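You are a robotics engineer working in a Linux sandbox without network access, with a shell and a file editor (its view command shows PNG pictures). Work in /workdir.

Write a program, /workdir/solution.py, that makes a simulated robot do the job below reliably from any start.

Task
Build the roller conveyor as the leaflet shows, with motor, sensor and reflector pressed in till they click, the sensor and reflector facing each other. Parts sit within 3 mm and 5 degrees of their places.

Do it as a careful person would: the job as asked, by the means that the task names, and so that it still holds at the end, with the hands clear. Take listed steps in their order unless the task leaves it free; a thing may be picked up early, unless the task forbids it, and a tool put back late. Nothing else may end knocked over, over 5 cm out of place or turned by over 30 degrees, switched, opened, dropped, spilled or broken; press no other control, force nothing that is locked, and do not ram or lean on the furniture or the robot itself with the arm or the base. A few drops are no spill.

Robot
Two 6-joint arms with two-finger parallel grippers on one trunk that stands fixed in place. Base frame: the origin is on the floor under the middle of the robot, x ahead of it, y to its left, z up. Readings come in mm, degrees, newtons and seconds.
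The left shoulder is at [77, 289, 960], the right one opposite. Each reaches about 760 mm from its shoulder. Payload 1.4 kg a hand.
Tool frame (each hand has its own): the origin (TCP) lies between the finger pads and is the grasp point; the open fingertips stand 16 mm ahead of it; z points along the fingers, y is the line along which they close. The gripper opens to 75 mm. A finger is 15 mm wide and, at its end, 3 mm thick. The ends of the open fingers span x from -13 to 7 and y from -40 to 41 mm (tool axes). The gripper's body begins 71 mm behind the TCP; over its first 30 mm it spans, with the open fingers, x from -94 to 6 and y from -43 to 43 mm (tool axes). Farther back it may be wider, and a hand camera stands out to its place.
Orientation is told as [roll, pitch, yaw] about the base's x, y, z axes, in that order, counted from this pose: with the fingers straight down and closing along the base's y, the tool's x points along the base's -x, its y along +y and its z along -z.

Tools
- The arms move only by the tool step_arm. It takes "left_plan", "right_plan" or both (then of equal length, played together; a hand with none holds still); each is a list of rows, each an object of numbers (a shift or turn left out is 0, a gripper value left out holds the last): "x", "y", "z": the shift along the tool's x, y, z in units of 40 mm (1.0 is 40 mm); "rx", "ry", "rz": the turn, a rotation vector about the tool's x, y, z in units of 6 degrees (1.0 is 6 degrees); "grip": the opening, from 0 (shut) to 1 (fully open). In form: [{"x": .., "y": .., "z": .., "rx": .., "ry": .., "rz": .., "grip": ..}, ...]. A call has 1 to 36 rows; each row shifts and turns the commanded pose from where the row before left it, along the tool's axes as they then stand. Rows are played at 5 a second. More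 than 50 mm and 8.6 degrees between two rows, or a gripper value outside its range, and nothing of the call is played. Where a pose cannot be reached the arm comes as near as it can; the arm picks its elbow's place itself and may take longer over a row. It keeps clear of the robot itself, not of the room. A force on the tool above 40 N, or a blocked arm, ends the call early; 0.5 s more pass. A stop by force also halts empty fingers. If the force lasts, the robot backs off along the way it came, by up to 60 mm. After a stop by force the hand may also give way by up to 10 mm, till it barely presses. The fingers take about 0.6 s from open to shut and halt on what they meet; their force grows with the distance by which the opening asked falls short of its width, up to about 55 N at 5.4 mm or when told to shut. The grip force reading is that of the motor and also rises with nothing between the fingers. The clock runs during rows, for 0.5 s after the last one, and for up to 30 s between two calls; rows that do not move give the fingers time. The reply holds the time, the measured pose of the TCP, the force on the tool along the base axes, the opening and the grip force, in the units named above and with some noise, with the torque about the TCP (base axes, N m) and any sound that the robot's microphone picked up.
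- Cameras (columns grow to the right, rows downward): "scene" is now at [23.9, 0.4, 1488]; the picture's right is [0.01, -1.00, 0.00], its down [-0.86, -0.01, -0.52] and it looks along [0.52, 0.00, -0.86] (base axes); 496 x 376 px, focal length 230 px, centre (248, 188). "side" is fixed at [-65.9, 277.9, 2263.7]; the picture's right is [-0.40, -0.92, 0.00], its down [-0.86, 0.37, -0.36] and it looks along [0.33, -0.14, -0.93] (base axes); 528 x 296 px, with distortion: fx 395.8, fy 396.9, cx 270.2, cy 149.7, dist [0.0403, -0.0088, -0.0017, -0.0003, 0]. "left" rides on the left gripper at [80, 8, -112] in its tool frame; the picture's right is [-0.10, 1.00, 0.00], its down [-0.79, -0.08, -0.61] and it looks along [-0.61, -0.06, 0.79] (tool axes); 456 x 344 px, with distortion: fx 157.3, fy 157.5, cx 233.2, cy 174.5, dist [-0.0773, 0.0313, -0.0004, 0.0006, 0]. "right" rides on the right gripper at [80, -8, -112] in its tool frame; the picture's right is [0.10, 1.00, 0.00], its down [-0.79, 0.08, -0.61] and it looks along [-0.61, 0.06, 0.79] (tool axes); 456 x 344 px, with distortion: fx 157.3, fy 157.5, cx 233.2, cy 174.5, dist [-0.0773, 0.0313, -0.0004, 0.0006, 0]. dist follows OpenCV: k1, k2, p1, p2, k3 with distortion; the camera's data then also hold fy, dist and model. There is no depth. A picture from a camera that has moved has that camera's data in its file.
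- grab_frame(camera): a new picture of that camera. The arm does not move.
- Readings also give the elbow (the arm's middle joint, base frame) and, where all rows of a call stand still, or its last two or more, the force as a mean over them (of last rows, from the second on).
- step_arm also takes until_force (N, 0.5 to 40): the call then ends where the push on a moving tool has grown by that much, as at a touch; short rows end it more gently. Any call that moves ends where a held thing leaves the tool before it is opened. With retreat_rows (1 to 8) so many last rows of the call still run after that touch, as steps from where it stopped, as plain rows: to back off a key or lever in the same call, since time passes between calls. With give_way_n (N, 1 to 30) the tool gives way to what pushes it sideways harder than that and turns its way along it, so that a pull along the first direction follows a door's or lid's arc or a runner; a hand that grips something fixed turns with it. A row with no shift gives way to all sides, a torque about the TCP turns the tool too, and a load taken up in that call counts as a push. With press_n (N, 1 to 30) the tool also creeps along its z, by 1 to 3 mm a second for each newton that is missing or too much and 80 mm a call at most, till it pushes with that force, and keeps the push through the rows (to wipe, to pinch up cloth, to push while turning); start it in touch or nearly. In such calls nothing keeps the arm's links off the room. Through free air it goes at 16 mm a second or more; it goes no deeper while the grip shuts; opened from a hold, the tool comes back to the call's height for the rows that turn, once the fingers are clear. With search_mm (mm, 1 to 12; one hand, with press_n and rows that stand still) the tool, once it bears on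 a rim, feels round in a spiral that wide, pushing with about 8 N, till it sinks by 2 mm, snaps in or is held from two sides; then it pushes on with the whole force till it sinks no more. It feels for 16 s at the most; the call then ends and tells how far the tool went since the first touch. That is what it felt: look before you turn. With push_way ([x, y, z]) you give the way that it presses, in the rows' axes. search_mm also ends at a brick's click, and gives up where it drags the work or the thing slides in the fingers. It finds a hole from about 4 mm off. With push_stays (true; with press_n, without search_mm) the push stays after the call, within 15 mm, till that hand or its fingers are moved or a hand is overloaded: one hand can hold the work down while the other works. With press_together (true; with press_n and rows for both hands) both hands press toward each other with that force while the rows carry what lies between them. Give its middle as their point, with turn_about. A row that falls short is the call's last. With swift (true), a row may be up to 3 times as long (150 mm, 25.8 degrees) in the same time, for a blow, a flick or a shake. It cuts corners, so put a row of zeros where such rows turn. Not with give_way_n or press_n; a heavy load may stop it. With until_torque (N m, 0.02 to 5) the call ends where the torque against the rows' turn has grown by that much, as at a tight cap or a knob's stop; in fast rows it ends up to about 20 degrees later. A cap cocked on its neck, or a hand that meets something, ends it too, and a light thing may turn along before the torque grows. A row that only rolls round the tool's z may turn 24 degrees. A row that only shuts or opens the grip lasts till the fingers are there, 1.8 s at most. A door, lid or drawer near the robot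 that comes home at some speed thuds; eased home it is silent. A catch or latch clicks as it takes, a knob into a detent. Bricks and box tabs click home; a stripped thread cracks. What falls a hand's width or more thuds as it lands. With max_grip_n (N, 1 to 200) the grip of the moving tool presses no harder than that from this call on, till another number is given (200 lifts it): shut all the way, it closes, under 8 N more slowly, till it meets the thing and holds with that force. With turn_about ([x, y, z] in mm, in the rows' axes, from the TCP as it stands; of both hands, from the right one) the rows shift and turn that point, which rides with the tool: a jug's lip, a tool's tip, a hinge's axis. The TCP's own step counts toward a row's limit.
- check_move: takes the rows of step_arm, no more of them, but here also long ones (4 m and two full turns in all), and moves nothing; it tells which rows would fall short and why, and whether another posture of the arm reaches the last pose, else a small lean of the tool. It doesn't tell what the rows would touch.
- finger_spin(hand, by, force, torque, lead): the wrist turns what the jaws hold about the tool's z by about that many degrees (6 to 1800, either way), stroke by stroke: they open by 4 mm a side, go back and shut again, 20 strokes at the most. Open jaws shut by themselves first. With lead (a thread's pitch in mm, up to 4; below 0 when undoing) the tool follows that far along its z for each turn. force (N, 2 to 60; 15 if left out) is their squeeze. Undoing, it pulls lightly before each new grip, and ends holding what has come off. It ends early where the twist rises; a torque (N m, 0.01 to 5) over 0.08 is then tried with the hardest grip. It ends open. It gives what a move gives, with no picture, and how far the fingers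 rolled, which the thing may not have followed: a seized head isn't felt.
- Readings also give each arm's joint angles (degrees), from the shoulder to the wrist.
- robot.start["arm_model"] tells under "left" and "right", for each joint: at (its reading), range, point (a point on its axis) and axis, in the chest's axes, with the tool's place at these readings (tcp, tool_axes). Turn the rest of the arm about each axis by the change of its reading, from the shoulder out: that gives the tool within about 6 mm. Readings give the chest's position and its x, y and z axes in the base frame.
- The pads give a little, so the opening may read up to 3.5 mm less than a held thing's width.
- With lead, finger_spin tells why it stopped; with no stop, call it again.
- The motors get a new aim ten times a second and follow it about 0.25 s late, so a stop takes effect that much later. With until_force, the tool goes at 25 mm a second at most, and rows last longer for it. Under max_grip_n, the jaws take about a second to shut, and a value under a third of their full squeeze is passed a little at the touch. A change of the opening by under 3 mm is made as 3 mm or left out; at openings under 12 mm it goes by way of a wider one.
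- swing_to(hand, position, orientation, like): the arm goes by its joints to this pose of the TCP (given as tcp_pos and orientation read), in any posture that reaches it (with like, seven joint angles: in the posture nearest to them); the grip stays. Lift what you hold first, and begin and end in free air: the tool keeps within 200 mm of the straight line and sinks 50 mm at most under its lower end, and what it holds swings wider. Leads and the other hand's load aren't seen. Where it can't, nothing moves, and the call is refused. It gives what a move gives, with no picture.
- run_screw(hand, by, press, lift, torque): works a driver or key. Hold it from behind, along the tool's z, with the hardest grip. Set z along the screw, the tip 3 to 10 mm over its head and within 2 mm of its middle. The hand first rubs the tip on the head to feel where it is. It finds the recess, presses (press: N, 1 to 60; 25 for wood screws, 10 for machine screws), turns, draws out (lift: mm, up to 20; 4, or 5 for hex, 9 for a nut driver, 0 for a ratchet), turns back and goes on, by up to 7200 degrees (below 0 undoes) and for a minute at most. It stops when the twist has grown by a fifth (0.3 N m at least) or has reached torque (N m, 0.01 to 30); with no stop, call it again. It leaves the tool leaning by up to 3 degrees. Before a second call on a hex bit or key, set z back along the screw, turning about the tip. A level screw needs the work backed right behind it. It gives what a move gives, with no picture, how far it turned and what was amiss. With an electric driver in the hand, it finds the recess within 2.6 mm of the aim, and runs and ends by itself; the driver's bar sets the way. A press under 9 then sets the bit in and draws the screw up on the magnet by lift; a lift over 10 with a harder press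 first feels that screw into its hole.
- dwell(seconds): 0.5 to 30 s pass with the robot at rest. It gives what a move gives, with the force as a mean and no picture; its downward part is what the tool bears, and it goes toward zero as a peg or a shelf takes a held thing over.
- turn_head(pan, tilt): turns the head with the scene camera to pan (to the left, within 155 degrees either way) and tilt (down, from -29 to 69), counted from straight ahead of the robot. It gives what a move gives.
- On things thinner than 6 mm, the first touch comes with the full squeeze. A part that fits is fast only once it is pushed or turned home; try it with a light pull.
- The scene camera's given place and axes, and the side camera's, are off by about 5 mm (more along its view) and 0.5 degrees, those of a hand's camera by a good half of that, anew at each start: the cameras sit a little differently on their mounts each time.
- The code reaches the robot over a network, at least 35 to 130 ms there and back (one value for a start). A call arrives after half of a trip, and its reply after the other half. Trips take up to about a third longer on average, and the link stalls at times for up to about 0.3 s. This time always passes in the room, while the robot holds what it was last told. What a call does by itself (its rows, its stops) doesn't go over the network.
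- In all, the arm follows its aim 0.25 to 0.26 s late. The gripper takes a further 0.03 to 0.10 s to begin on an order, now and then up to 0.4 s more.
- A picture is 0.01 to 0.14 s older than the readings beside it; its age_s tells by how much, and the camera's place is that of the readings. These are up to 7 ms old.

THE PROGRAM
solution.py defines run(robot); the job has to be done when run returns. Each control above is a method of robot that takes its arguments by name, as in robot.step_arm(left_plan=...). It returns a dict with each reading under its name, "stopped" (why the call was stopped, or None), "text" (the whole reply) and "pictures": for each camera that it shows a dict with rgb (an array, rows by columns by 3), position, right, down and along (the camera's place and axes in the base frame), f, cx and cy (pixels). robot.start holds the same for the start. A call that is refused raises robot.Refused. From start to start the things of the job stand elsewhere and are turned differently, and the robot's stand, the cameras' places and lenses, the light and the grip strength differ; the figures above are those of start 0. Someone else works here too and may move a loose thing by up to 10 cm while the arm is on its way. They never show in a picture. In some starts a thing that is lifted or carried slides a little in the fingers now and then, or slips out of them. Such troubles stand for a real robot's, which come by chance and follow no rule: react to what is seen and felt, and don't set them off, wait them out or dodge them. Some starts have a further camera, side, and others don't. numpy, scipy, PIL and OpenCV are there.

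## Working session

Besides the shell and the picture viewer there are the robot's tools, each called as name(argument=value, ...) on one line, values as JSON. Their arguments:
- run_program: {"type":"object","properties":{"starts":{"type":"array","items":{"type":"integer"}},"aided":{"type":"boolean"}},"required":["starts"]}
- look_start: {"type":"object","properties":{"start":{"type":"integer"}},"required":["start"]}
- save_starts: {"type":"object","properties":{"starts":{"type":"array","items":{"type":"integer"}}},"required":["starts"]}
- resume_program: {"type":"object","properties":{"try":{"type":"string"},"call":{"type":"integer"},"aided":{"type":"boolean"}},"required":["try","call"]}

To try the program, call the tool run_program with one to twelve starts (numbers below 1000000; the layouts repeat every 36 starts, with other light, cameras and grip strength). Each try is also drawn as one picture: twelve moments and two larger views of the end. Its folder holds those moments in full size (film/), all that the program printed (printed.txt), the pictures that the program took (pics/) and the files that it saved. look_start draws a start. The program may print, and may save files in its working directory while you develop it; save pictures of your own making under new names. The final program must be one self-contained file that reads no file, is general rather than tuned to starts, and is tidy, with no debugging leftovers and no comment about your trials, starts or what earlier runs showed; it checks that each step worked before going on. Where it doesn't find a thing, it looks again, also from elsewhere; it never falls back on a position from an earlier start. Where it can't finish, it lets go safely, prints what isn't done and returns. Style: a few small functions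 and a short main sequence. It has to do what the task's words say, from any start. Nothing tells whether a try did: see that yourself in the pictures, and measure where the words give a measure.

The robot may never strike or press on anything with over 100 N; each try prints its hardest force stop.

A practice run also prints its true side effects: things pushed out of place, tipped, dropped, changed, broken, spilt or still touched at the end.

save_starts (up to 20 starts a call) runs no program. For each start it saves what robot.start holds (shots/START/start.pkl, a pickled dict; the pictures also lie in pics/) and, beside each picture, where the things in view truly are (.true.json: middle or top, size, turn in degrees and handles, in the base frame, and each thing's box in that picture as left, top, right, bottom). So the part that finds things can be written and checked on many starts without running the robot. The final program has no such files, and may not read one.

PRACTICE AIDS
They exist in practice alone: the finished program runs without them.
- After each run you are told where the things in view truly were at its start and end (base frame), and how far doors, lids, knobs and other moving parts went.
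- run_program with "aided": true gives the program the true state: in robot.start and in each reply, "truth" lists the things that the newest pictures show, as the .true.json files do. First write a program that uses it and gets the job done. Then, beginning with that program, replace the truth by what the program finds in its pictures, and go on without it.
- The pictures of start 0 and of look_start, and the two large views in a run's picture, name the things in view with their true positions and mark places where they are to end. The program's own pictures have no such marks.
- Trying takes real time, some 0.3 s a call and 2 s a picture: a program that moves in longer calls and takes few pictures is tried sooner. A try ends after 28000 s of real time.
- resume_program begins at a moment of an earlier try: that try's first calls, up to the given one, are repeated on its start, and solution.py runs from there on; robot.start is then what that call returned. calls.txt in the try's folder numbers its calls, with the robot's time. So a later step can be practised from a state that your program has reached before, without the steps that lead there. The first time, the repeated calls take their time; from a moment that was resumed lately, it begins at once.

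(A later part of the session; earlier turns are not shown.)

```bash
cd /workdir; cat src/p9_work.py
```

```text
# ---------------------------------------------------------------- handling the parts

Step = namedtuple('Step', 'kind seat entries tilt')      # entries: the heights over its seat at which a part may catch
STEPS = ([Step(MOTOR, flat(-80, 0, 0, 90), [4.6], 9)]
         + [Step(FRAME, flat(0, 46, 0, 0), [34, 12.6], 0), Step(FRAME, flat(0, -46, 0, 180), [12.6], 0)]
         + [Step(ROLLER if x > -80 else DRIVE_ROLLER, flat(x, 0, 45, 90), [24.3, 15], 8) for x in SLOTS]
         + [Step(RAIL, flat(0, y, 58.1, 0), [11.5], 0) for y in (46, -46)]
         + [Step(STOP, flat(106, 0, 26.3, 90), [32, 17], 8),
            Step(SENSOR, flat(40, -88, 0, 90), [12.2], 7), Step(REFLECTOR, flat(40, 88, 0, -90), [12.2], 7)])
HOVER = 50                               # the height over its seat at which a part is clear of all
CLICKING = MOTOR, *POSTS
ATTEMPTS = 4
AWKWARD = 24                             # a grasp that costs more is worth some preparation


def seats_of(cell, step):
    """The poses in which a part is at home. Those that rest on the frames follow the frames' play."""
    seat = cell.bed.pose @ step.seat
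    plays = [untwist(inv(seat) @ t.pose @ inv(cell.bed.pose @ t.seat) @ seat) for t in cell.assembly
             if t.kind is FRAME and step.seat[2, 3] > 0 and abs(t.seat[1, 3] - step.seat[1, 3]) < 50]
    if plays:
        seat = seat @ twist(np.mean(plays, 0) * [1, 1, 0, 0, 0, 1])
    rolls = LEANS if step.kind in ROLLERS else [0]
    return np.array([seat @ turn('z', 180 * half) @ turn('x', roll) for half in {0, step.kind.half_turn} for roll in rolls])


def plan_for(cell, part, step):
    return Plan(cell, part, seats_of(cell, step), step.entries[0] + 8)


def hover_over(arm, tool, least, opening, things):
    """Travel to the lowest pose over this one that leaves room all round."""
    poses = np.array([arm.over(tool, height) for height in np.linspace(least, 160, 5)])
    room = arm.room(arm.joints_for(poses), opening, things)
    arm.travel(poses[np.minimum(room, 12).argmax()], things, None if arm.load else opening)


def lower(arm, tool, height, bend=None):
    """Move straight to a height over a tool pose."""
    arm.glide([arm.over(tool, h) for h in np.linspace(arm.pose[2, 3] - tool[2, 3], height, 4)[1:]], bend)


def side_places(cell, part, wanted):
    """Places on the table for a part that is in the way, and how much each would still be in the way of these parts."""
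    places = free_places(part, cell.besides(part), cell.rim)
    apart = np.min([norm(places[:, :3, 3] - t.middle, axis=1) for t in wanted] + [np.full(len(places), 240)], 0)
    return places, (240 - apart) / 5 + cramped(places[:, 0, 3])


def make_room(cell, plan, take):
    """If a part is awkward to get at, see whether a neighbour had better be moved first. Return a part and its grasp."""
    options = [(take.cost, plan.part, take)]
    for other in cell.besides(plan.part, *cell.assembly):
        if take.cost > AWKWARD and other.kind in STOCK and other.kind.grips is not None and norm(other.middle - plan.part.middle) < 250:
            eased = 1.15 * plan.take(other).cost + 3 + 8 * (other.kind in POSTS)
            if eased < take.cost:
                places, cost = side_places(cell, other, [plan.part])
                after = put_costs(cell.arms, other.kind, places, cell.besides(other)) + cost[:, None, None]
                removal = best_take(cell.arms, other, after.min(0, initial=np.inf), cell.besides(other))
                options.append((eased + removal.cost / 2, other, removal))
    note('room', [o[0] for o in options], [o[1].kind.name for o in options])  #dbg
    return min(options, key=lambda option: option[0])[1:]


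def choose(cell, step):
    """Take a close look at the handiest part for a step, and plan what to grasp and how."""
    parts = cell.loose(step.kind)
    parts = [t for t in parts if lies_on(cell.bed, t.middle)] or parts
    seated = plan_for(cell, parts[0], step).seated
    takes = [best_take(cell.arms, t, np.minimum(seated, REGRASP + 3), cell.besides(t)) for t in parts]
    part, take = min(zip(parts, takes), key=lambda pair: pair[1].cost)
    cell.look_at(take.arm, part.spots(), 170 + part.kind.shape.radius / 2, 0, part)
    cell.complete(step.kind)
    if part not in cell.things:
        raise Trouble(f'the {part.kind.name} is not where it was')
    plan = plan_for(cell, part, step)
    part, take = make_room(cell, plan, plan.take())
    note('take', part.kind.name, take.cost, take.arm.side, take.grasp, take.opening)  #dbg
    return part, take


def close_in(cell, arm, part, take):
    """Bring the open fingers round a part, looking as the hand comes down."""
    expected, planned = part.pose, inv(part.pose) @ take.tool
    hover_over(arm, take.tool, 65, take.opening, cell.things)
    views = [cell.look(arm)]
    cell.refresh(views[0], part)
    if not part.sure or norm(apply(part.pose, part.kind.shape.corners) - apply(expected, part.kind.shape.corners), axis=1).max() > 22:
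        raise Trouble(f'the {part.kind.name} is not where it was')
    for height in (30, 0):
        tool = part.pose @ planned
        lower(arm, tool, height)
        if gap(arm.pose, arm.over(tool, height))[0] > 22:
            raise Trouble(f'something is in the way to the {part.kind.name}')
        arm.settle(arm.over(tool, height), 2.2)
        views.append(cell.look(arm))
        for some in (views[-1:], views):
            found = fit(some, [part], shift(*part.middle), (3, 3, 2, 0.5, 0.5, 3), COARSE[2:], cell.besides(part), wary=len(some) > 1)
            note('close', height, found.quality, found.size, untwist(shift(*-part.middle) @ found.motion @ shift(*part.middle)), view=(views[-1], [part]) if len(some) == 1 else None)  #dbg
            if found.quality < max(0.35 - 0.05 * len(part.failed), 0.2):
                raise Trouble(f'the {part.kind.name} is not where it was')
        part.pose = found.motion @ part.pose
    if orient(views[-1], part, cell.besides(part)):
        raise Trouble(f'the {part.kind.name} lies another way round')
    tool = part.pose @ planned
    arm.settle(tool, 2)
    return tool


def pick(cell, part, take):
    """Grasp a part, lift it, and see how it sits in the fingers."""
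    part.failed.append(take.grasp)
    if take.tool is None:
        raise Trouble(f'no way to grasp the {part.kind.name}')
    arm, kind = cell.use(take.arm), part.kind
    tool = close_in(cell, arm, part, take)
    for attempt in range(3):
        slack = untwist(inv(arm.pose) @ tool) * [1, 0, 1, 0, 1, 0]
        arm.grip(0)
        note('gripped', arm.width, kind.widths[take.grasp], arm.miss(tool, tool[:3, 3]))  #dbg
        if -5 < arm.width - kind.widths[take.grasp] < 2:
            break
        arm.grip(take.opening)
        if attempt or norm(untwist(inv(tool) @ part.pose @ kind.grips[take.grasp])[3:]) < 0.1:
            arm.settle(shift(z=3 * attempt + 3) @ tool, 1.5)
    else:
        raise Trouble(f'the {kind.name} is not in the fingers as it should be')
    arm.grasp, part.score = part.failed.pop(), np.inf
    cell.things.remove(part)
    arm.load, arm.hold = part, twist(slack) @ inv(kind.grips[take.grasp])
    arm.rise(45)
    sight_load(arm, [cell.look(arm)], cell.things, 1.5)
    return arm


def refit(views, part, starts, frame, leeway, others):
    """Fit a part from several poses, the likeliest first. Leave it in the best, and return that fit's quality."""
    options = []
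    for part.pose in starts:
        found = fit(views, [part], frame, leeway, COARSE[1:] + FINE[-1:], others, wary=True)
        part.pose = found.motion @ part.pose
        support = np.mean([colour_support(view, part, others) for view in views])
        options.append((found.quality + support - 0.09 * bool(options), found.quality, part.pose))
    _, quality, part.pose = max(options, key=lambda option: option[0])
    part.option = int(np.argmax([o[0] for o in options]))  #dbg
    return quality


def sight_load(arm, views, others, sideways, tool=None):
    """Measure how the part sits between the pads, where it may have slid down or swung round."""
    tool, part = arm.pose if tool is None else tool, arm.load
    frame = tool @ shift(z=PAD) @ turn('y', np.degrees(np.arctan2(-tool[2, 0], -tool[2, 2])))
    local, radius = inv(frame) @ tool @ arm.hold, part.kind.shape.radius
    slides = [*shift(z=np.arange(0, min(np.ptp(apply(local, part.kind.shape.corners)[:, 2]) / 2.5, 25), 4)),
              *turn('y', np.array([-450, 450]) / radius), *[shift(x) for x in (-10, 10, -20, 20) if abs(x) < radius / 5]]
    quality = refit(views, part, frame @ slides @ local, frame, (sideways, 0.7, 3, 0.7, 3, 0.7), others)
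    note('load', quality, part.option, untwist(inv(frame) @ part.pose @ inv(local)), arm.width, view=(views[0], [part]))  #dbg
    if quality < 0.25:
        raise Trouble(f'the {part.kind.name} does not show in the fingers')
    arm.hold = inv(tool) @ part.pose


def release(arm):
    arm.relax()
    arm.grip(opened(arm.width + 1.5, 4))
    arm.rise(50)


def let_go(cell, arm):
    cell.things.append(arm.load)
    arm.load = None
    release(arm)


def set_down(cell, arm, place):
    """Lower the held part onto the table till it touches, and let go."""
    hover_over(arm, place @ inv(arm.hold), 35, arm.width, cell.things)
    sight_load(arm, [cell.look(arm)], cell.things, 0.3)
    tool = place @ inv(arm.hold)
    lower(arm, tool, 6)
    arm.settle(shift(z=5) @ tool, 2, (40, 40, 50))
    for depth in (2, 6, 10):
        lower(arm, tool, -depth, 0)
        note('down', depth, arm.miss(tool, tool[:3, 3]))  #dbg
        if arm.pose[2, 3] > tool[2, 3] - depth + 3:
            break
    arm.load.pose = rested(arm.load.kind, place, [])
    let_go(cell, arm)


def putting(cell, arm, places):
    """The cost of letting go at these poses of the held part, or a little above them if the fingers stand out under it."""
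    return np.min([effort(arm, shift(z=3 + drop) @ places @ inv(arm.hold), opened(arm.width, 4), cell.things, 0) + 2 * drop
                   for drop in (0, 6, 13)], 0)


def put_aside(cell, arm, wanted=()):
    """Set the held part down where it is not in the way of the wanted ones."""
    places, cost = side_places(cell, arm.load, wanted)
    cost += putting(cell, arm, places)
    if not np.isfinite(cost).any():
        raise Trouble(f'no way to put the {arm.load.kind.name} down')
    set_down(cell, cell.use(arm), places[cost.argmin()])


def hand_over(cell, arm, plan):
    """Pass the held part to the other hand, which comes at it along its fingers."""
    part, other = arm.load, arm.partner
    pose, grasp = plan.meeting(arm)
    arm.travel(pose @ inv(arm.hold), cell.things)
    part.pose, grip = arm.held, part.kind.grips[grasp]
    other.travel(part.pose @ grip @ shift(z=-60), cell.things + [part], 50)
    for back in (25, 0):
        view = cell.look(other)
        quality = refit([view], part, [part.pose, *part.pose @ turn('x', [-10, 10])], part.pose @ grip, (6, 6, 6, 3, 3, 3), cell.things)
        note('offered', quality, untwist(inv(arm.held) @ part.pose), view=(view, [part]))  #dbg
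        if quality < 0.25:
            raise Trouble(f'the {part.kind.name} does not show in the fingers')
        other.glide([part.pose @ grip @ shift(z=-back)])
        other.settle(part.pose @ grip @ shift(z=-back), 2.5)
    other.grip(0)
    note('taken', other.width)  #dbg
    if abs(other.width - part.kind.widths[grasp]) > 3:
        giver, other, opening = other, arm, 50
    else:
        giver, opening = arm, opened(arm.width, 12)
        other.load, other.grasp, other.hold, arm.load = part, grasp, inv(grip), None
    giver.grip(opening)
    giver.glide(giver.pose @ shift(z=-np.array([20, 40, 60])))
    sight_load(cell.use(other), [cell.look(other)], cell.things, 4)


def watch(cell, arm, seat, slant):
    """Bring the other arm's camera to see the held part over its seat from the side. Return the arms that see it."""
    tools = shift(z=np.array([30, 10, 80])) @ seat @ inv(arm.hold)
    postures = [arm.joints, *np.where(np.isnan(arm.chain.solve(tools)), arm.joints, arm.chain.solve(tools))]
    part = Thing(arm.load.kind, tools[0] @ arm.hold)
    sight, things = part.middle - (tools[0] @ arm.mount)[:3, 3], [*cell.things, Thing(part.kind, arm.held)]
    for margin in (40, 20):
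        pose, cost = viewpoint(arm.partner, part.spots(24), 215, things + [arm.body(postures, margin)],
                               cell.things + [arm.body(postures[1:2])], slant=slant, across=sight / norm(sight))
        eye = part.middle - (pose @ arm.partner.mount)[:3, 3]  #dbg
        note('watch', cost, norm(eye), np.degrees(np.arccos(eye @ sight / norm(eye) / norm(sight))))  #dbg
        with contextlib.suppress(Trouble):
            if np.isfinite(cost):
                arm.partner.travel(pose, things, 75)
                return [arm, arm.partner]
    return [arm]


def sight_assembly(cell, arm, part):
    """A view that is set right by the assembly in it, and the motion from the arm's world to the true one."""
    view, assembly = cell.look(arm), cell.assembly
    found = fit([view], assembly, shift(*part.middle), (4, 4, 4, 1, 1, 1), COARSE[1:], [part, *cell.besides(part, *assembly)])
    note('view', found.quality, found.size, untwist(shift(*-part.middle) @ found.motion @ shift(*part.middle)))  #dbg
    if found.quality < 0.4:
        raise Trouble('the bed is not where it was')
    view.pose = inv(found.motion) @ view.pose
    return view, inv(found.motion)


def measure_play(cell, views, part):
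    """Find how the frames stand and lean within the play of their pins."""
    for frame in [t for t in cell.assembly if t.kind is FRAME]:
        frame.pose = seat = cell.bed.pose @ frame.seat
        frame.pose = fit(views, [frame], seat, (1, 1, 0.1, 1, 0.1, 0.5), FINE, [part, *cell.besides(part, frame)]).motion @ seat


class Fitting:
    """Puts the part that an arm holds into one of a step's seats."""

    def __init__(self, cell, arm, step, index):
        self.cell, self.arm, self.step, self.index = cell, arm, step, index
        self.part, self.seat, self.arms = arm.load, seats_of(cell, step)[index], [arm]
        self.attempt, arm.clicked = 0, False

    def locate(self):
        """Measure where the seat lies for this arm."""
        self.part.pose = self.arm.held
        view, motion = sight_assembly(self.cell, self.arm, self.part)
        self.seat = inv(motion) @ seats_of(self.cell, self.step)[self.index]
        note('bed', self.offset(), view=(view, [Thing(self.part.kind, motion @ self.arm.held)] + self.cell.assembly))  #dbg
        return view, motion

    def views(self):
        view, motion = self.locate()
        return [view] + [sight_assembly(self.cell, other, self.part)[0] for other in self.arms[1:]], motion

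    def sight(self):
        """Measure the seat, and with both cameras the part in the fingers."""
        views, motion = self.views()
        measure_play(self.cell, views, self.part)
        sight_load(self.arm, views, self.cell.things, 3 if len(views) > 1 else 0.3, motion @ self.arm.pose)
< truncated lines 296-337 >
...elf.step.tilt) @ roll
        start, *onward = offsets[self.easiest(offsets[:, 0], entry)]
        self.dip(start, entry + 6, 8)
        for offset, height in zip(onward, (entry - 1, entry - 8)):
            arm.glide([shift(z=height) @ self.seat @ offset @ inv(arm.hold)], 0, 0.5)
            note('leant', self.offset())  #dbg
        if not self.passed(entry - 1):
            arm.dip(5, self.seat[:3, 3])

    def drop_in(self):
        """Lower the part into its seat, on later tries a little aside."""
        arm, entries, turns = self.arm, self.step.entries, self.part.tries
        aside = np.array([np.cos(2.4 * turns), np.sin(2.4 * turns)]) * 0.7 * np.sqrt(turns // 2)
        for above, entry in zip([99] + entries, entries):
            if self.step.tilt and entry == entries[0]:
                self.lean_in(entry)
                self.locate()
                along = (inv(self.seat) @ arm.held)[0, 3]
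                aside[0] = along - np.clip(along, -1, 1)
            elif not self.passed(entry):
                self.dip(shift(*aside), entry, min(above - entry - 4, 8))
                self.locate()
            if not self.passed(entry):
                arm.rub(4)
                self.locate()
                note('rubbed', entry, self.offset())  #dbg
            if not self.passed(entry):
                return False
        for force in (3, 3, 6, 8):
            if force == 3 or self.heights().mean() > 2.5:
                arm.push(arm.pressing((0, 0, -force)))
        self.centre()
        felt = self.heights()
        self.sight()
        heights = np.maximum(felt, self.heights())
        note('seated', felt.mean(), felt.max(), self.heights().mean(), self.heights().max())  #dbg
        return heights.mean() < 0.4 * entries[-1] and heights.max() < 0.6 * entries[-1]

    def centre(self):
        """Shift the seated part to the middle of its play. A frame that leans under it is stood up that way."""
        arm, home = self.arm, self.cell.bed.pose @ self.step.seat
        for round_ in range(4):
            views, motion = self.views()
            self.part.pose = home @ shift(*(inv(home) @ motion @ arm.held)[:2, 3])
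            found = fit(views, [self.part], home, (3, 1, 0.5, 0.1, 0.3, 0.5), FINE, self.cell.things)
            off = (inv(home) @ found.motion @ self.part.pose)[:2, 3]
            note('centre', (inv(home) @ self.part.pose)[:2, 3], off, found.quality)  #dbg
            off *= np.abs(off) > (1.2, 2.2)
            if round_ == 3 or not off.any():
                return
            arm.relax()
            arm.nudge(shift(*[0, 0, 0.5] - home[:3, :2] @ off) @ arm.pose, home[:3, 3], 0, (30, 30, 30))

    def slide_in(self):
        """Set the part's foot down with a corner in its socket, slide it into that corner, and stand it up."""
        arm, entry, corners = self.arm, self.step.entries[0], np.array([45, 135, 225, 315])
        offsets = turn('z', corners) @ shift(-6.5 if self.part.kind is MOTOR else -4) @ turn('y', self.step.tilt) @ turn('z', -corners)
        ways = (self.seat @ turn('z', corners))[:, :3, 0]
        best = self.easiest(offsets, entry, ways @ (self.seat[:3, 3] - arm.chain.base) / 125)
        self.dip(offsets[best], entry, 8)
        self.slide(ways[best])
        if norm(self.aside()) > 7:
            return False
        upright = untwist(inv(arm.held) @ shift(*arm.held[:3, 3] - self.seat[:3, 3]) @ self.seat)
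        arm.glide([arm.held @ twist(share * upright) @ inv(arm.hold) for share in (0.33, 0.67, 1)],
                  arm.pressing(ways[best] - [0, 0, 3]), 0.8)
        note('upright', self.offset())  #dbg
        arm.push(arm.pressing((0, 0, -4)))
        self.locate()
        if self.heights().mean() > 0.6 * entry:
            arm.rub(4)
            self.locate()
        note('sunk', self.heights().min(), self.heights().max())  #dbg
        return self.heights().mean() < 2.5 + 0.3 * entry + self.attempt / 2 and norm(self.aside()) < 7

    def aside(self):
        return (self.arm.held - self.seat)[:3, 3] * [1, 1, 0]

    def slide(self, way):
        """Slide the tilted part on the rim, towards the corner that lies this way, till it sinks."""
        arm, height = self.arm, self.heights().mean()
        for force in (1, 2, 3):
            heading = (3 * way - self.aside()) / norm(3 * way - self.aside())
            arm.glide([shift(*heading * mm) @ arm.pose for mm in (2, 4, 6)], arm.pressing(force * heading - [0, 0, 2.5]))
            note('slid', force, self.offset())  #dbg
            if self.aside() @ way > (-1.5 if self.heights().mean() < height - 2 else 1.5):
                return

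    def press(self, point, *forces):
        """Press down with a point that rides with the tool, ever harder, till there is a click."""
        self.arms = [self.cell.use(self.arm)]
        for force in forces:
            with contextlib.suppress(Trouble):
                if not self.arm.clicked:
                    self.arm.push(self.arm.bend(np.array([0, 0, -force]), point))
                    note('press', force, self.offset())  #dbg

    def poke(self):
        """Press on the top of the part, which has been let go, with the shut fingers."""
        arm, top = self.arm, (self.seat @ shift(z=self.part.kind.shape.corners[:, 2].max()))[:3, 3]
        tool = shift(*top - (arm.pose @ shift(*TIPS))[:3, 3]) @ arm.pose
        arm.grip(0)
        lower(arm, tool, 9)
        arm.settle(shift(z=8) @ tool, 1.5)
        arm.dip(9, top)
        self.press(TIPS, 15, 21, 27)
        arm.relax()
        arm.rise(45)

    def insert(self):
        """Get the part in. Where it stays on a rim, lift it, look anew and try again."""
        arm = self.arm
        hover_over(arm, self.seat @ inv(arm.hold), HOVER, arm.width, self.cell.things)
        for self.attempt in range(ATTEMPTS):
            self.arms = watch(self.cell, arm, self.seat, (50, 20, 70)[self.attempt % 3])
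            self.sight()
            if self.slide_in() if self.part.kind in CLICKING else self.drop_in():
                return
            self.part.tries += 1
            arm.relax()
            arm.rise(HOVER - self.heights().mean())
        self.part.failed.append(arm.grasp)
        raise Trouble(f'the {self.part.kind.name} does not go in')

    def check(self):
        """Measure the part that has been let go against the bed, and count it as fitted if it is at home."""
        cell, part, lift = self.cell, self.part, self.step.entries[-1]
        part.pose = seat = seats_of(cell, self.step)[0]
        part.seat, views = inv(cell.bed.pose) @ seat, []
        for arm in self.arms:
            with contextlib.suppress(Trouble):
                views.append(sight_assembly(cell, arm, part)[0])
        slope = np.degrees(lift / part.kind.shape.corners[:, 0].max()) / 2
        starts = [seat, *shift(z=lift / 2) @ seat @ turn('y', [-slope, slope])]
        quality = refit(views, part, starts, seat, (2, 2, 2, 2, 2, 2), cell.besides(part)) if views else 1
        part.fitted = self.arm.clicked if part.kind in CLICKING else quality > 0.3 and distance(part.kind, part.pose, seat) < 7
        note('check', part.fitted, quality, getattr(part, 'option', 0), untwist(inv(seat) @ part.pose), view=(views[-1], [part] + cell.assembly) if views else None)  #dbg
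        if part.fitted:
            part.pose = seat


def deliver(cell, arm, step):
    """Take the held part to its seat, or to a place on the table from which a better grasp leads there."""
    part, plan = arm.load, plan_for(cell, arm.load, step)
    direct = plan.seating(arm, inv(arm.hold), opened(arm.width, 4), 0) + 5 * part.failed.count(arm.grasp)
    cell.use(arm)
    if direct.min() > REGRASP:
        places, onward, _ = plan.detours
        indirect = onward + putting(cell, arm, places)
        note('detour', direct.min(), indirect.min(initial=999))  #dbg
        if (indirect < direct.min()).any():
            part.failed.append(arm.grasp)
            return set_down(cell, arm, places[indirect.argmin()])
    if np.isinf(direct.min()) and part.kind.falls:
        return hand_over(cell, arm, plan)
    if np.isinf(direct.min()):
        raise Trouble(f'no way to put the {part.kind.name} down')
    fitting = Fitting(cell, arm, step, direct.argmin())
    part.failed.append(arm.grasp)
    fitting.insert()
    if part.kind in CLICKING:
        fitting.press(arm.hold[:3, 3], 12, 18)
    let_go(cell, arm)
    if part.kind in CLICKING and not arm.clicked:
        fitting.poke()
    fitting.check()


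def take_hold(cell, take, thing):
    """Shut the fingers on a thing of the assembly. Return where that arm found the grasp."""
    arm = cell.use(take.arm)
    hover_over(arm, take.tool, 45, take.opening, cell.things)
    for height in (20, 0):
        tool = inv(sight_assembly(cell, arm, thing)[1]) @ take.tool
        lower(arm, tool, height)
        arm.settle(arm.over(tool, height), 2)
    arm.grip(0)
    return tool


def sight_slots(cell, parts):
    """Measure from near by how far some parts that lie in the frames' slots have slid to a side."""
    points, axis = np.concatenate([t.spots() for t in parts]), cell.bed.pose[:3, 1]
    options = [(*viewpoint(arm, points, 165, cell.things, cell.besides(*parts), across=axis), arm) for arm in cell.arms]
    pose, cost, arm = min(options, key=lambda option: option[1] + 2 * option[2].parked)
    if np.isfinite(cost):
        cell.use(arm).travel(pose, cell.things, 75)
        view = sight_assembly(cell, arm, parts[-1])[0]
        for part in parts:
            part.pose = fit([view], [part], part.pose, (9, 0.5, 0.3, 0.1, 0.2, 0.3), FINE[1:], cell.besides(part)).motion @ part.pose
    offsets = [(t.middle - cell.bed.middle) @ axis for t in parts]
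    note('slots', cost, offsets, view=(view, [parts[-1]] + cell.assembly) if np.isfinite(cost) else None)  #dbg
    return np.array(offsets)


def true_up(cell, kinds):
    """Shift the fitted parts of these kinds that lie too far to a side back to the middle."""
    parts = [t for t in cell.assembly if t.kind in kinds]
    for _ in range(4):
        offsets = sight_slots(cell, parts)
        part, offset = max(zip(parts, offsets), key=lambda pair: abs(pair[1]))
        if abs(offset) < 1.7:
            return
        take = best_take(cell.arms, part, (0, 0), cell.besides(part), give(LEANS if part.kind in ROLLERS else [0]))
        note('true', offset, take.cost, take.arm.side, take.grasp, take.opening)  #dbg
        if take.cost > AWKWARD:
            return
        arm, back = take.arm, shift(*-np.clip(offset, -2.4, 2.4) * cell.bed.pose[:3, 1])
        take_hold(cell, take, part)
        arm.relax()
        goal = shift(z=0.5) @ back @ sight_assembly(cell, arm, part)[1] @ arm.pose
        for within in (0, 0.9, 1.2):
            arm.nudge(inv(sight_assembly(cell, arm, part)[1]) @ goal, part.middle, within, (30, 30, 30))
        part.pose = back @ part.pose
        release(arm)


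def draw_nearer(cell, step):
    """If a seat lies at the end of the arms' reach, drag the bed a little nearer by one of its sockets."""
    bed, ways = cell.bed, shift(*np.r_[[(0, 0)], circle(0, 0, 28, 12)].T)
    upright = np.abs(step.kind.grips[:, 2, 1]) < 0.1
    tools = ways[:, None, None] @ seats_of(cell, step)[:, None] @ step.kind.grips[upright]
    cost = np.min([np.minimum(strain(arm.chain, arm.chain.solve(tools)) + step.kind.costs[upright], 40)
                   + norm(tools[..., :3, 3] - arm.chain.base, axis=-1) / 200 for arm in cell.arms], (0, 2, 3))
    cost[1:][clearance(moved(ways[1:] @ bed.pose, BED.balls), cell.besides(*cell.assembly), 0) < 15] = np.inf
    if cost[0] < 7 or cost.argmin() == 0:
        return
    way = ways[cost.argmin(), :3, 3]
    crosswise = 20 * (1 + (bed.pose @ BED.grips)[:, :3, 2] @ way / norm(way))      # the wrist bends under such a pull
    take = best_take(cell.arms, bed, (crosswise, crosswise), cell.besides(bed))
    note('draw', cost, take.cost, way)  #dbg
    if take.tool is not None:
        arm, tool = take.arm, take_hold(cell, take, bed)
        for force in range(0, 22, 3):
            if abs(arm.width - BED.widths[0]) < 4 and (arm.pose - tool)[:3, 3] @ way < 0.8 * way @ way:
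                arm.glide([shift(*way) @ tool], arm.bend(force * (0.8 * way / norm(way) + [0, 0, 0.6]), np.zeros(3)))
                note('drawn', force, arm.width, (arm.pose - tool)[:3, 3])  #dbg
        release(arm)
        cell.follow_bed()


def recover(cell):
    """After a mishap: get the hands up, keep in them only what is really there, and see where the bed is."""
    for arm in cell.arms:
        if arm.load:
            arm.load.pose = arm.held
        if arm.pose[2, 3] < TABLE + 130:
            arm.bias, arm.lost = np.zeros(6), True
            arm.relax()
            if not arm.load and arm.width < 70:
                arm.grip(opened(arm.width, 5))
            arm.rise(60)
        if arm.load:
            arm.grip(0)
        if arm.load and arm.width < 1.5:
            cell.lose(arm.load)
            arm.load = None
    cell.follow_bed()
    cell.doubt_holders()
    cell.shaken = False


def advance(cell, step):
    """Get a part for this step, unless a hand holds one, and take it one stage on."""
    arm = next((arm for arm in cell.arms if arm.load), None)
    if not arm:
        cell.complete(step.kind)
        draw_nearer(cell, step)
        arm = pick(cell, *choose(cell, step))
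    if arm.load.kind is step.kind:
        deliver(cell, arm, step)
    else:
        put_aside(cell, arm, cell.loose(step.kind))


def install(cell, step):
    """Work at a step, and over its mishaps, till its part is in its place."""
    goal = len(cell.assembly) + 1
    for _ in range(14):
        try:
            if cell.shaken:
                recover(cell)
            if len(cell.assembly) < goal:
                advance(cell, step)
            if len(cell.assembly) == goal:
                for kinds in ROLLERS, [STOP]:
                    if step.kind in kinds:
                        true_up(cell, kinds)
                return
        except Trouble as trouble:
            print('trying again:', trouble)
            note('TROUBLE', trouble)  #dbg
            cell.mishaps, cell.shaken = cell.mishaps + 1, True
    if len(cell.assembly) < goal:
        raise Trouble(f'the {step.kind.name} is not in its place')


def put_away(cell):
    """Set down whatever is still in a hand, and park the arms."""
    for arm in [arm for arm in cell.arms if arm.load] * 3:
        with contextlib.suppress(Trouble):
            recover(cell)
            if arm.load:
                put_aside(cell, arm)
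    for arm in cell.arms * 2:
        with contextlib.suppress(Trouble):
            cell.use(arm)


def run(robot):
    cell = Cell(robot)
    try:
        get_to_know(cell)
        for step in STEPS:
            install(cell, step)
        print('the conveyor is built')
    except Trouble as trouble:
        print('not finished:', trouble)
    finally:
        put_away(cell)
```

```bash
cd /workdir; sed -n 350,620p runs/043_start178/notes.txt | grep -E "STEP|TROUBLE|take|room|draw|detour" | cut -c1-220 | head -70
```

```text
314 582s STEP 4 steel roller
319 601s room [0.33] [steel roller]
319 601s take steel roller 0.33 right 6 42.00
380 694s STEP 5 steel roller
384 710s room [0.60] [steel roller]
384 710s take steel roller 0.60 right 5 42.00
434 795s STEP 6 steel roller
439 816s room [1.19] [steel roller]
439 816s take steel roller 1.19 right 26 42.00
505 925s STEP 7 steel roller
508 939s room [inf] [steel roller]
508 939s take steel roller inf left 0 None
508 939s TROUBLE no way to grasp the steel roller
526 1024s room [inf] [steel roller]
526 1024s take steel roller inf left 0 None
526 1024s TROUBLE no way to grasp the steel roller
540 1097s room [inf] [steel roller]
540 1097s take steel roller inf left 0 None
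540 1097s TROUBLE no way to grasp the steel roller
```

```bash
cd /workdir; cat src/p4_plan.py
```

```text
# ---------------------------------------------------------------- where a hand can go

Bulk = namedtuple('Bulk', 'bulk')
FINGER = [(14.5, -7, 3), (8, -12, 4.3), (0, -16, 5.7), (-11, -24, 7.7), (-23, -35, 12.5), (-36, -49, 18), (-48, -72, 23)]
SWEPT = 6.0                                      # room, in mm, that the bulky parts of an arm keep


def finger_balls(opening):
    """Balls [x, y, z, radius] that fill the fingers; FINGER holds their z, back edge and thickness."""
    balls = np.array([(x, side, z, thick / 2) for z, back, thick in FINGER for side in (-1, 1)
                      for x in np.linspace(back + thick / 2, 5.5 - thick / 2, int((5 - back) / max(thick, 7)) + 2)])
    balls = np.tile(balls, np.shape(opening) + (1, 1))
    balls[..., 1] *= np.expand_dims(opening, -1) / 2 + balls[..., 3]
    return balls


BODY_BALLS = np.array([(x, y, z, 13) for x in range(-84, 0, 20) for y in (-32, -11, 11, 32) for z in (-68, -92)]
                      + [(80, 0, -112, 20), (55, 0, -120, 14), (30, 0, -120, 14), (-44, 0, -130, 45)], float)
BULKY = 7 + len(BODY_BALLS)                      # so many of an arm's balls are not its fingers'


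def moved(T, balls):
    centres = apply(T, balls[..., :3])
    return np.concatenate([centres, np.broadcast_to(balls[..., 3:], centres.shape[:-1] + (1,))], -1)


def arm_balls(chain, q, opening):
    """Balls that fill the arm from the elbow to the fingertips."""
    F = chain.frames(q)
    links = [moved(F[..., 2, :, :], np.array([(x, 0, 60.0, 45) for x in range(60, 250, 45)])),
             moved(F[..., 4, :, :], np.array([(0, 0, 0.0, 42), (45, 0, 0, 38)])), moved(F[..., 6, :, :], BODY_BALLS)]
    links = np.concatenate(links, -2) + [0, 0, 0, SWEPT]
    return np.concatenate([links, moved(F[..., 6, :, :], finger_balls(opening))], -2)


def clearance(balls, things, floor=TABLE):
    """The least gap from each set of balls to the table and these things, if it is under 60 mm."""
    P, r = balls[..., :3].reshape(-1, 3), balls[..., 3].ravel()
    gaps = np.minimum(P[:, 2] - floor - r, 60)
    for thing in things:
        local, bulk = apply(inv(thing.pose), P), thing.kind.bulk
        reach = (np.abs(bulk[:, :3]) + bulk[:, 3:6] + bulk[:, 6:]).max(0)
        near = np.flatnonzero((np.abs(local) - reach).max(1) - r < gaps)
        for box in bulk:
            d = np.abs(local[near] - box[:3]) - box[3:6]
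            gaps[near] = np.minimum(gaps[near], norm(np.maximum(d, 0), axis=1) + np.minimum(d.max(1), 0) - box[6] - r[near])
    return gaps.reshape(balls.shape[:-1]).min(-1)


def screened(eyes, points, things):
    """The share of these points that the things' bulk hides from each eye."""
    hidden = np.zeros((len(eyes), len(points)), bool)
    for thing in things:
        a, b = apply(inv(thing.pose), eyes)[:, None], apply(inv(thing.pose), points)
        for box in thing.kind.bulk:
            t = np.array([(box[:3] + side * (box[3:6] + 0.8 * box[6]) - a) / (b - a + 1e-9) for side in (-1, 1)])
            hidden |= np.maximum(t.min(0).max(-1), 0) < np.minimum(t.max(0).min(-1), 0.98)
    return hidden.mean(1)


GUARDED = np.array([(91, 9, -122, 20, 0), (0, 18, -57, 24, 1), (-36, 0, -52, 53, 0), (-80, 21, -78, 37, 0), (-79, 4, -64, 38, 1),
                    (-1, -4, 9, 25, 1), (1, 7, -29, 24, 1), (-52, 0, -125, 47, 0)], float)      # balls; some ride on a finger
KEEP_OUT = Thing(Bulk(np.array([(0, 0, 827, 147, 430, 27, 0)])), np.eye(4))
UPPER_ARM = Thing(Bulk(np.array([(0, 0, 132, 0, 0, 132, 40)])), np.eye(4))


def off_mount(arm, q, openings):
    """The gap from a hand to the robot's mount and its own upper arm, by the robot's reckoning. It refuses to close that."""
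    balls = GUARDED[:, :4] + np.multiply.outer(np.outer(openings / 2, GUARDED[:, 4]), [0, 1, 0, 0])
    F = arm.model.frames(arm.as_read(q))
    balls = moved(F[..., 6, :, :], np.hstack([balls, balls * [1, -1, 1, 1]]))
    return np.minimum(clearance(balls, [KEEP_OUT], 0), clearance(moved(inv(F[..., 1, :, :]), balls), [UPPER_ARM], -np.inf))


def strain(chain, q):
    """Grows as joints come near their limits or the arm gets straight; infinite beyond."""
    low = np.maximum(chain.low + 5, [-100, -35, -66, -180, -70, -180])
    room = np.minimum(q - low, np.minimum(chain.high - 5, [100, 100, 80, 0, 70, 180]) - q)
    cost = np.maximum(1 - room / [18, 18, 21, 18, 18, 18], 0) ** 2 @ [4, 4, 24, 4, 4, 4] + (q[..., 5] / 120) ** 2 / 2
    return np.where((room > 0).all(-1), cost, np.inf)


def effort(arm, poses, openings, things, safety=0.8, slope=0.62):
    """The cost of having the tool at these poses: strain, and nearness to things."""
    q = arm.chain.solve(poses).reshape(-1, 6)
    openings = np.broadcast_to(openings, poses.shape[:-2]).ravel()
    cost = strain(arm.chain, q)
    cost[np.abs(poses[..., 2, 1]).ravel() > slope] = np.inf      # one finger would be under the part
    reached = np.flatnonzero(np.isfinite(cost))
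    shaky = [t for t in things if t.kind in (FRAME, STOP, *POSTS) and not t.fitted]
    for some in np.split(reached, range(500, len(reached), 500)):
        balls = arm_balls(arm.chain, q[some], openings[some])
        gaps = clearance(balls, things) - safety
        cost[some] += np.where(gaps > -3, 3 * np.maximum(1 - gaps / 4.2, 0) ** 2 - 12 * np.minimum(gaps, 0), np.inf)
        some, bulky = some[gaps > -3], balls[gaps > -3, :BULKY]
        way_down = np.hstack([bulky + [0, 0, height, 0] for height in (0, 30, 60)])
        cost[some] += 18 * np.maximum(1 - clearance(way_down, shaky, 0) / 22, 0) ** 2
        some = some[(bulky[..., 0] - bulky[..., 3]).min(1) < 230]
        way_down = arm.chain.solve(shift([0, 10, 20], 0, [0, 40, 80])[:, None] @ poses.reshape(-1, 4, 4)[some])
        gaps = np.fmin.reduce(off_mount(arm, way_down, openings[some]))
        cost[some] += 14 * np.fmax(1 - gaps / 18, 0) ** 2 + 6 * np.fmax(7 - gaps, 0)
    return cost.reshape(poses.shape[:-2])


# ---------------------------------------------------------------- which grasp takes a part to its place

REGRASP, HAND_OVER = 6.0, 30.0                   # the costs of setting a part down again and of passing it to the other hand

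Take = namedtuple('Take', 'cost arm grasp tool opening')


def opened(width, margin):
    return np.minimum(width + 2 * margin, 75)


def best_take(arms, part, after, things, slack=None):
    """The cheapest way to grasp the part, given what each arm and grasp will cost afterwards."""
    kind, best = part.kind, Take(np.inf, arms[0], 0, None, None)
    exact, fitted = part.pose @ kind.grips, [t for t in things if t.fitted and norm(t.middle - part.middle) < 250]
    pads = exact @ shift(z=PAD)
    about = flat(*pads[:, :3, 3].T, np.degrees(np.arctan2(pads[:, 0, 1], -pads[:, 1, 1])))
    drawbacks = kind.costs + 8 * screened((exact @ shift(80, 0, -112))[:, :3, 3], part.spots(), things)
    np.add.at(drawbacks, part.failed, 3)
    for lean, skew, extra in slack or kind.slack:
        tools = about @ turn('z', skew) @ turn('x', lean) @ inv(about) @ exact
        for (arm, later), (margin, penalty) in itertools.product(zip(arms, after), ((10, 0), (5, 1))):
            cost = later + drawbacks + extra + penalty + (kind.widths > 50) * (skew / 9) ** 2      # a long part jams askew
            worth = np.flatnonzero(cost < best.cost)
            wide = opened(kind.widths[worth], margin + abs(skew) / 3 + abs(lean) / 5)
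            cost = cost[worth] + effort(arm, tools[worth], wide, things + [part])
            for opening in np.linspace(wide, kind.widths[worth], 4)[1:]:
                cost[clearance(moved(tools[worth], finger_balls(opening)), fitted, 0) < -2] = np.inf
            if (cost < best.cost).any():
                i = cost.argmin()
                best = Take(cost[i], arm, worth[i], tools[worth[i]], wide[i])
    return best


def put_costs(arms, kind, places, things):
    """The cost of letting go at each of these poses of the part, by place, arm and grasp."""
    return np.stack([effort(arm, places[:, None] @ kind.grips, opened(kind.widths, 4), things) for arm in arms], 1)


def cramped(x):
    """The cost of leaving a part so near the mount that the hands have little choice there."""
    return np.maximum(310 - x, 0) / 15


def free_places(part, things, rim):
    """Poses in which the part could be set down: for each turn and each strip of the table, where there is most room."""
    x, y = np.moveaxis(np.mgrid[250:601:25, -475:575:25], 0, -1).reshape(-1, 7, 6, 2).swapaxes(0, 1).reshape(7, -1, 2).T
    planes, balls, places = Solid('table', rim[::20, :2], 0, 1).planes[:-2], part.kind.balls, [np.zeros((0, 4, 4))]
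    rests = [r for r in part.kind.rests if r[2, 2] > 0.9 or r[2, 2] > part.pose[2, 2] - 0.5 and norm(r[2, :3] - part.pose[2, :3]) < 1.7]
    for rest, yaw in itertools.product(rests, range(0, 360, 30)):
        poses = flat(x, y, TABLE, yaw) @ rest
        spread = moved(poses, balls[::len(balls) // 24])
        room = clearance(spread, things, 0)
        inside = (planes[:, 3] - apply(poses, balls[::len(balls) // 12, :3]) @ planes[:, :3].T).min((-1, -2))
        worth = room + np.minimum(inside, 80) / 4 - np.hypot(x - 370, y) / 8 - 5 * cramped(x)
        worth[(room < 18) | (inside < 35)] = -np.inf
        places.append(poses[worth.argmax(0), np.arange(7)][np.isfinite(worth.max(0))])
    return np.concatenate(places)


class Plan:
    """What it costs to bring a part to one of its seats, from each way of holding it."""

    def __init__(self, cell, part, seats, entry):
        self.arms, self.things, self.rim = cell.arms, cell.besides(part), cell.rim
        self.part, self.seats, self.entry = part, seats, entry
        grips, openings = part.kind.grips, opened(part.kind.widths, 4)
        self.seated = np.array([self.seating(arm, grips, openings).min(0) for arm in self.arms])

    def seating(self, arm, tools, openings, safety=0.8):
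        """The cost of putting the part in, by seat and grasp."""
        poses = self.seats[:, None] @ tools
        above = arm.chain.solve(shift(z=self.entry) @ poses)
        loose = 4 * (openings > 50)      # held by its ends, a part may roll in the fingers
        hidden = screened((poses @ arm.mount)[..., :3, 3].reshape(-1, 3), Thing(self.part.kind, self.seats[0]).spots(), self.things)
        blind = 30 * np.maximum(hidden.reshape(above.shape[:-1]) - 0.55, 0)
        return effort(arm, poses, openings, self.things, safety) + strain(arm.chain, above) / 2 + loose + blind

    def detours(self):
        """Poses for letting go over the table, the cost of going on from each, and the cost of that way by grasp."""
        kind, spots = self.part.kind, free_places(self.part, self.things, self.rim)
        again = put_costs(self.arms, kind, spots, self.things) + kind.costs + REGRASP
        places = np.concatenate([spots @ tip for tip, _ in kind.tips])
        extra = np.repeat([cost for _, cost in kind.tips], len(spots)) + cramped(places[:, 0, 3])
        puts, held = put_costs(self.arms, kind, places, self.things), np.inf
        for _ in range(3):
            onward = np.tile((again + np.minimum(held, self.seated)).min((1, 2)), len(kind.tips)) + extra
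            held = (puts + onward[:, None, None]).min(0, initial=np.inf)
        return places, onward, held

    def take(self, without=None):
        """The grasp to begin with: one that also suits a seat, or else one that leads there by way of the table."""
        things = [t for t in self.things if t is not without]
        take = best_take(self.arms, self.part, self.seated, things)
        if take.cost > REGRASP + 3:
            take = best_take(self.arms, self.part, np.minimum(self.seated, self.detours[2]), things)
        if take.tool is None and self.part.kind is MOTOR:
            take = best_take(self.arms, self.part, np.minimum(self.seated, self.detours[2]), things, GIVE_FAR)
        if take.cost > HAND_OVER and self.part.kind.falls and self.part.pose[2, 2] < 0.9:
            take = min(take, best_take(self.arms, self.part, (HAND_OVER, HAND_OVER), things), key=lambda t: t.cost)
        return take

    def meeting(self, arm):
        """A pose in the air in which the other hand can best take the part from this one, and its grasp."""
        kind, other = self.part.kind, arm.partner
        x, y, z, yaw, roll = (v.ravel() for v in np.meshgrid((330, 420), (-90, 0, 90), (110, 170), range(0, 360, 20), (-55, -40, 40, 55)))
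        poses = flat(x, y, TABLE + z, yaw) @ turn('x', roll)
        giving = effort(arm, poses @ inv(arm.hold), arm.width, self.things, 15, 0.85) + z / 60
        giving[clearance(moved(poses, kind.balls[::4]), self.things) < 25] = np.inf
        onward = np.minimum(self.seated, self.detours[2])[self.arms.index(other)] + kind.costs
        useful, best = np.flatnonzero(np.isfinite(onward)), (np.inf, None, None)
        for i in np.argsort(giving)[:60]:
            if giving[i] < best[0]:
                tools, body = poses[i] @ kind.grips[useful], arm.body([arm.chain.solve(poses[i] @ inv(arm.hold))])
                cost = giving[i] + onward[useful] + effort(other, tools, 50, self.things, 15, 0.85)
                cost += strain(other.chain, other.chain.solve(tools @ shift(z=-60)))
                for j in np.flatnonzero(cost < best[0]):
                    room = clearance(arm_balls(other.chain, other.chain.solve(tools[j]), 50), [body], 0)
                    best = min(best, (cost[j] + 40 * (1 - room / 60) ** 2, i, useful[j]))
        note('meeting', best[0])  #dbg
        if np.isinf(best[0]):
            raise Trouble(f'no way to pass the {kind.name} to the other hand')
        return poses[best[1]], best[2]
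```

```bash
cd /workdir; awk '$1>=505 && $1<=700' runs/043_start178/notes.txt | cut -c1-200 | head -90; ls runs/043_start178 | head -30
```

```text
505 925s view 0.68 752.01 [-0.3 0.1 0.5 0.4 0.3 -0.0]
505 925s slots 2.29 [0.38 -1.12 1.49 0.10] true [1.49 -1.48 0.93 0.19] dist 165
505 925s STEP 7 steel roller
508 939s refresh steel roller 1.00 0.76 5.22 off [199.3 -99.1 -42.9]
508 939s twins [0.79] [0] [1.64]
508 939s refresh stand 0.92 0.87 11.85 off [2.5 -13.1 2.3]
508 939s refresh sensor 1.00 0.73 9.58 off [0.5 -9.5 3.1]
508 939s room [inf] [steel roller]
508 939s take steel roller inf left 0 None
508 939s TROUBLE no way to grasp the steel roller
513 980s follow 0.98 0.66 off [5.1 -3.3 2.3]
516 987s refresh cradle 1.00 1.12 1.49 off [4.9 -4.5 2.6]
516 987s twins [1.12] [0] [2.15]
516 987s spot [350.9 -290.5 747.1] cradle 1
518 994s refresh stand 0.86 0.99 11.03 off [7.9 -4.0 4.1]
518 994s twins [1.00] [0] [2.00]
518 994s refresh end stop 0.75 0.86 2.78 off [8.3 -6.2 1.8]
518 994s refresh sensor 0.95 1.05 45.42 off [9.7 -0.9 1.1]
518 994s refresh reflector 0.92 0.82 5.02 off [11.4 -3.2 1.2]
518 994s spot [598.9 -312.0 748.1] stand 1
520 1000s refresh stand 0.81 1.03 2.28 off [7.1 -2.7 5.7]
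520 1000s twins [1.03] [0] [3.03]
520 1000s refresh sensor 0.94 0.96 1.40 off [9.1 0.0 1.3]
520 1000s refresh reflector 0.94 0.92 1.92 off [10.3 -2.4 2.5]
520 1000s refresh steel roller 1.00 0.62 4.98 off [202.6 -96.3 -45.3]
520 1000s spot [598.1 -310.7 749.7] stand 2
526 1024s refresh steel roller 1.00 0.82 5.89 off [201.6 -100.5 -41.5]
526 1024s twins [0.82] [0] [2.46]
526 1024s refresh sensor 0.94 0.67 12.18 off [7.6 -7.1 4.0]
526 1024s room [inf] [steel roller]
526 1024s take steel roller inf left 0 None
526 1024s TROUBLE no way to grasp the steel roller
530 1064s follow 0.98 0.65 off [5.2 -3.3 2.4]
533 1069s refresh cradle 1.00 1.03 1.27 off [4.5 -3.6 2.7]
533 1069s twins [1.03] [0] [3.17]
533 1069s spot [350.5 -289.6 747.2] cradle 1
535 1076s refresh stand 0.86 1.01 2.47 off [8.5 -3.5 4.0]
535 1076s twins [1.01] [0] [4.04]
535 1076s refresh end stop 0.77 0.84 0.91 off [9.0 -6.4 2.2]
535 1076s refresh sensor 1.00 0.80 8.88 off [9.7 -2.0 1.1]
535 1076s refresh reflector 0.93 0.74 3.32 off [12.5 -4.2 1.2]
535 1076s refresh steel roller 1.00 0.73 5.48 off [204.3 -97.7 -45.2]
535 1076s spot [599.5 -311.5 748.0] stand 1
540 1097s refresh steel roller 0.94 0.85 6.00 off [200.8 -102.2 -45.6]
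540 1097s twins [0.85] [0] [3.32]
540 1097s room [inf] [steel roller]
540 1097s take steel roller inf left 0 None
540 1097s TROUBLE no way to grasp the steel roller
544 1134s follow 0.98 0.63 off [5.2 -3.3 2.3]
547 1140s refresh cradle 1.00 1.10 0.58 off [4.8 -3.9 2.6]
547 1140s twins [1.10] [0] [4.27]
547 1140s spot [350.8 -289.9 747.1] cradle 1
550 1148s refresh stand 0.83 1.02 1.39 off [7.4 -4.2 3.5]
550 1148s twins [1.02] [0] [5.05]
550 1148s refresh end stop 0.77 0.76 1.54 off [7.7 -6.6 1.7]
550 1148s refresh sensor 0.94 1.04 2.92 off [9.5 -3.3 0.8]
550 1148s refresh reflector 0.93 0.76 1.61 off [11.2 -4.9 0.8]
550 1148s refresh steel roller 1.00 0.70 3.35 off [203.1 -100.2 -45.3]
550 1148s spot [598.4 -312.2 747.5] stand 1
556 1170s refresh steel roller 1.00 0.81 5.09 off [200.4 -97.2 -42.5]
556 1170s twins [0.82] [0] [4.14]
556 1170s refresh stand 0.94 1.01 7.14 off [4.6 -10.6 2.5]
556 1170s refresh sensor 0.95 0.71 9.03 off [3.9 -9.4 3.0]
556 1170s room [inf] [steel roller]
556 1170s take steel roller inf left 0 None
556 1170s TROUBLE no way to grasp the steel roller
561 1210s follow 0.97 0.68 off [5.2 -3.3 2.3]
564 1217s refresh cradle 1.00 1.14 0.79 off [4.9 -4.3 3.0]
564 1217s twins [1.14] [0] [5.41]
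564 1217s spot [350.9 -290.3 747.5] cradle 1
566 1224s refresh stand 0.83 0.97 8.11 off [8.0 -3.6 4.1]
566 1224s twins [0.97] [0] [6.02]
566 1224s refresh end stop 0.88 0.84 1.81 off [7.2 -6.1 3.2]
566 1224s refresh sensor 0.95 1.06 10.39 off [10.4 -2.2 1.1]
566 1224s refresh reflector 0.88 0.69 1.54 off [12.4 -4.3 1.0]
566 1224s spot [599.0 -311.6 748.1] stand 1
571 1245s refresh steel roller 1.00 0.78 3.71 off [203.2 -99.2 -41.7]
571 1245s twins [0.81] [0] [4.95]
571 1245s refresh sensor 0.94 0.78 10.62 off [12.5 -11.8 3.4]
571 1245s room [inf] [steel roller]
571 1245s take steel roller inf left 0 None
571 1245s TROUBLE no way to grasp the steel roller
576 1284s follow 0.98 0.53 off [5.1 -3.3 2.3]
579 1292s refresh stand 0.92 0.98 4.42 off [4.7 -6.3 2.9]
579 1292s refresh sensor 1.00 0.77 6.02 off [7.5 -12.2 0.6]
582 1295s refresh stand 0.94 1.09 0.61 off [4.5 -6.8 2.9]
582 1295s refresh sensor 0.94 0.78 0.70 off [7.2 -12.5 1.0]
585 1300s fallen [0 0.34 0.36 0.48 0.47 0.56 -0.25 -0.48 0.41 0.39 -0.39 0.20 0.39 0.54 0.35 0.49 0.23]
585 1300s seek steel roller 0.56 ([427.0, -14.0, 796.0], 158.0, 15) [-0.2 -0.0 1.0] off [193.5 32.1 -40.0]
588 1308s refresh cradle 1.00 1.02 1.18 off [4.8 -3.8 2.4]
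calls.txt
dump
film
film.png
notes.txt
ov
pics
printed.txt
solution.py
step0.pkl
step1.pkl
step10.pkl
step11.pkl
step12.pkl
step2.pkl
step3.pkl
step4.pkl
step5.pkl
step6.pkl
step7.pkl
step8.pkl
step9.pkl
trace.txt
```

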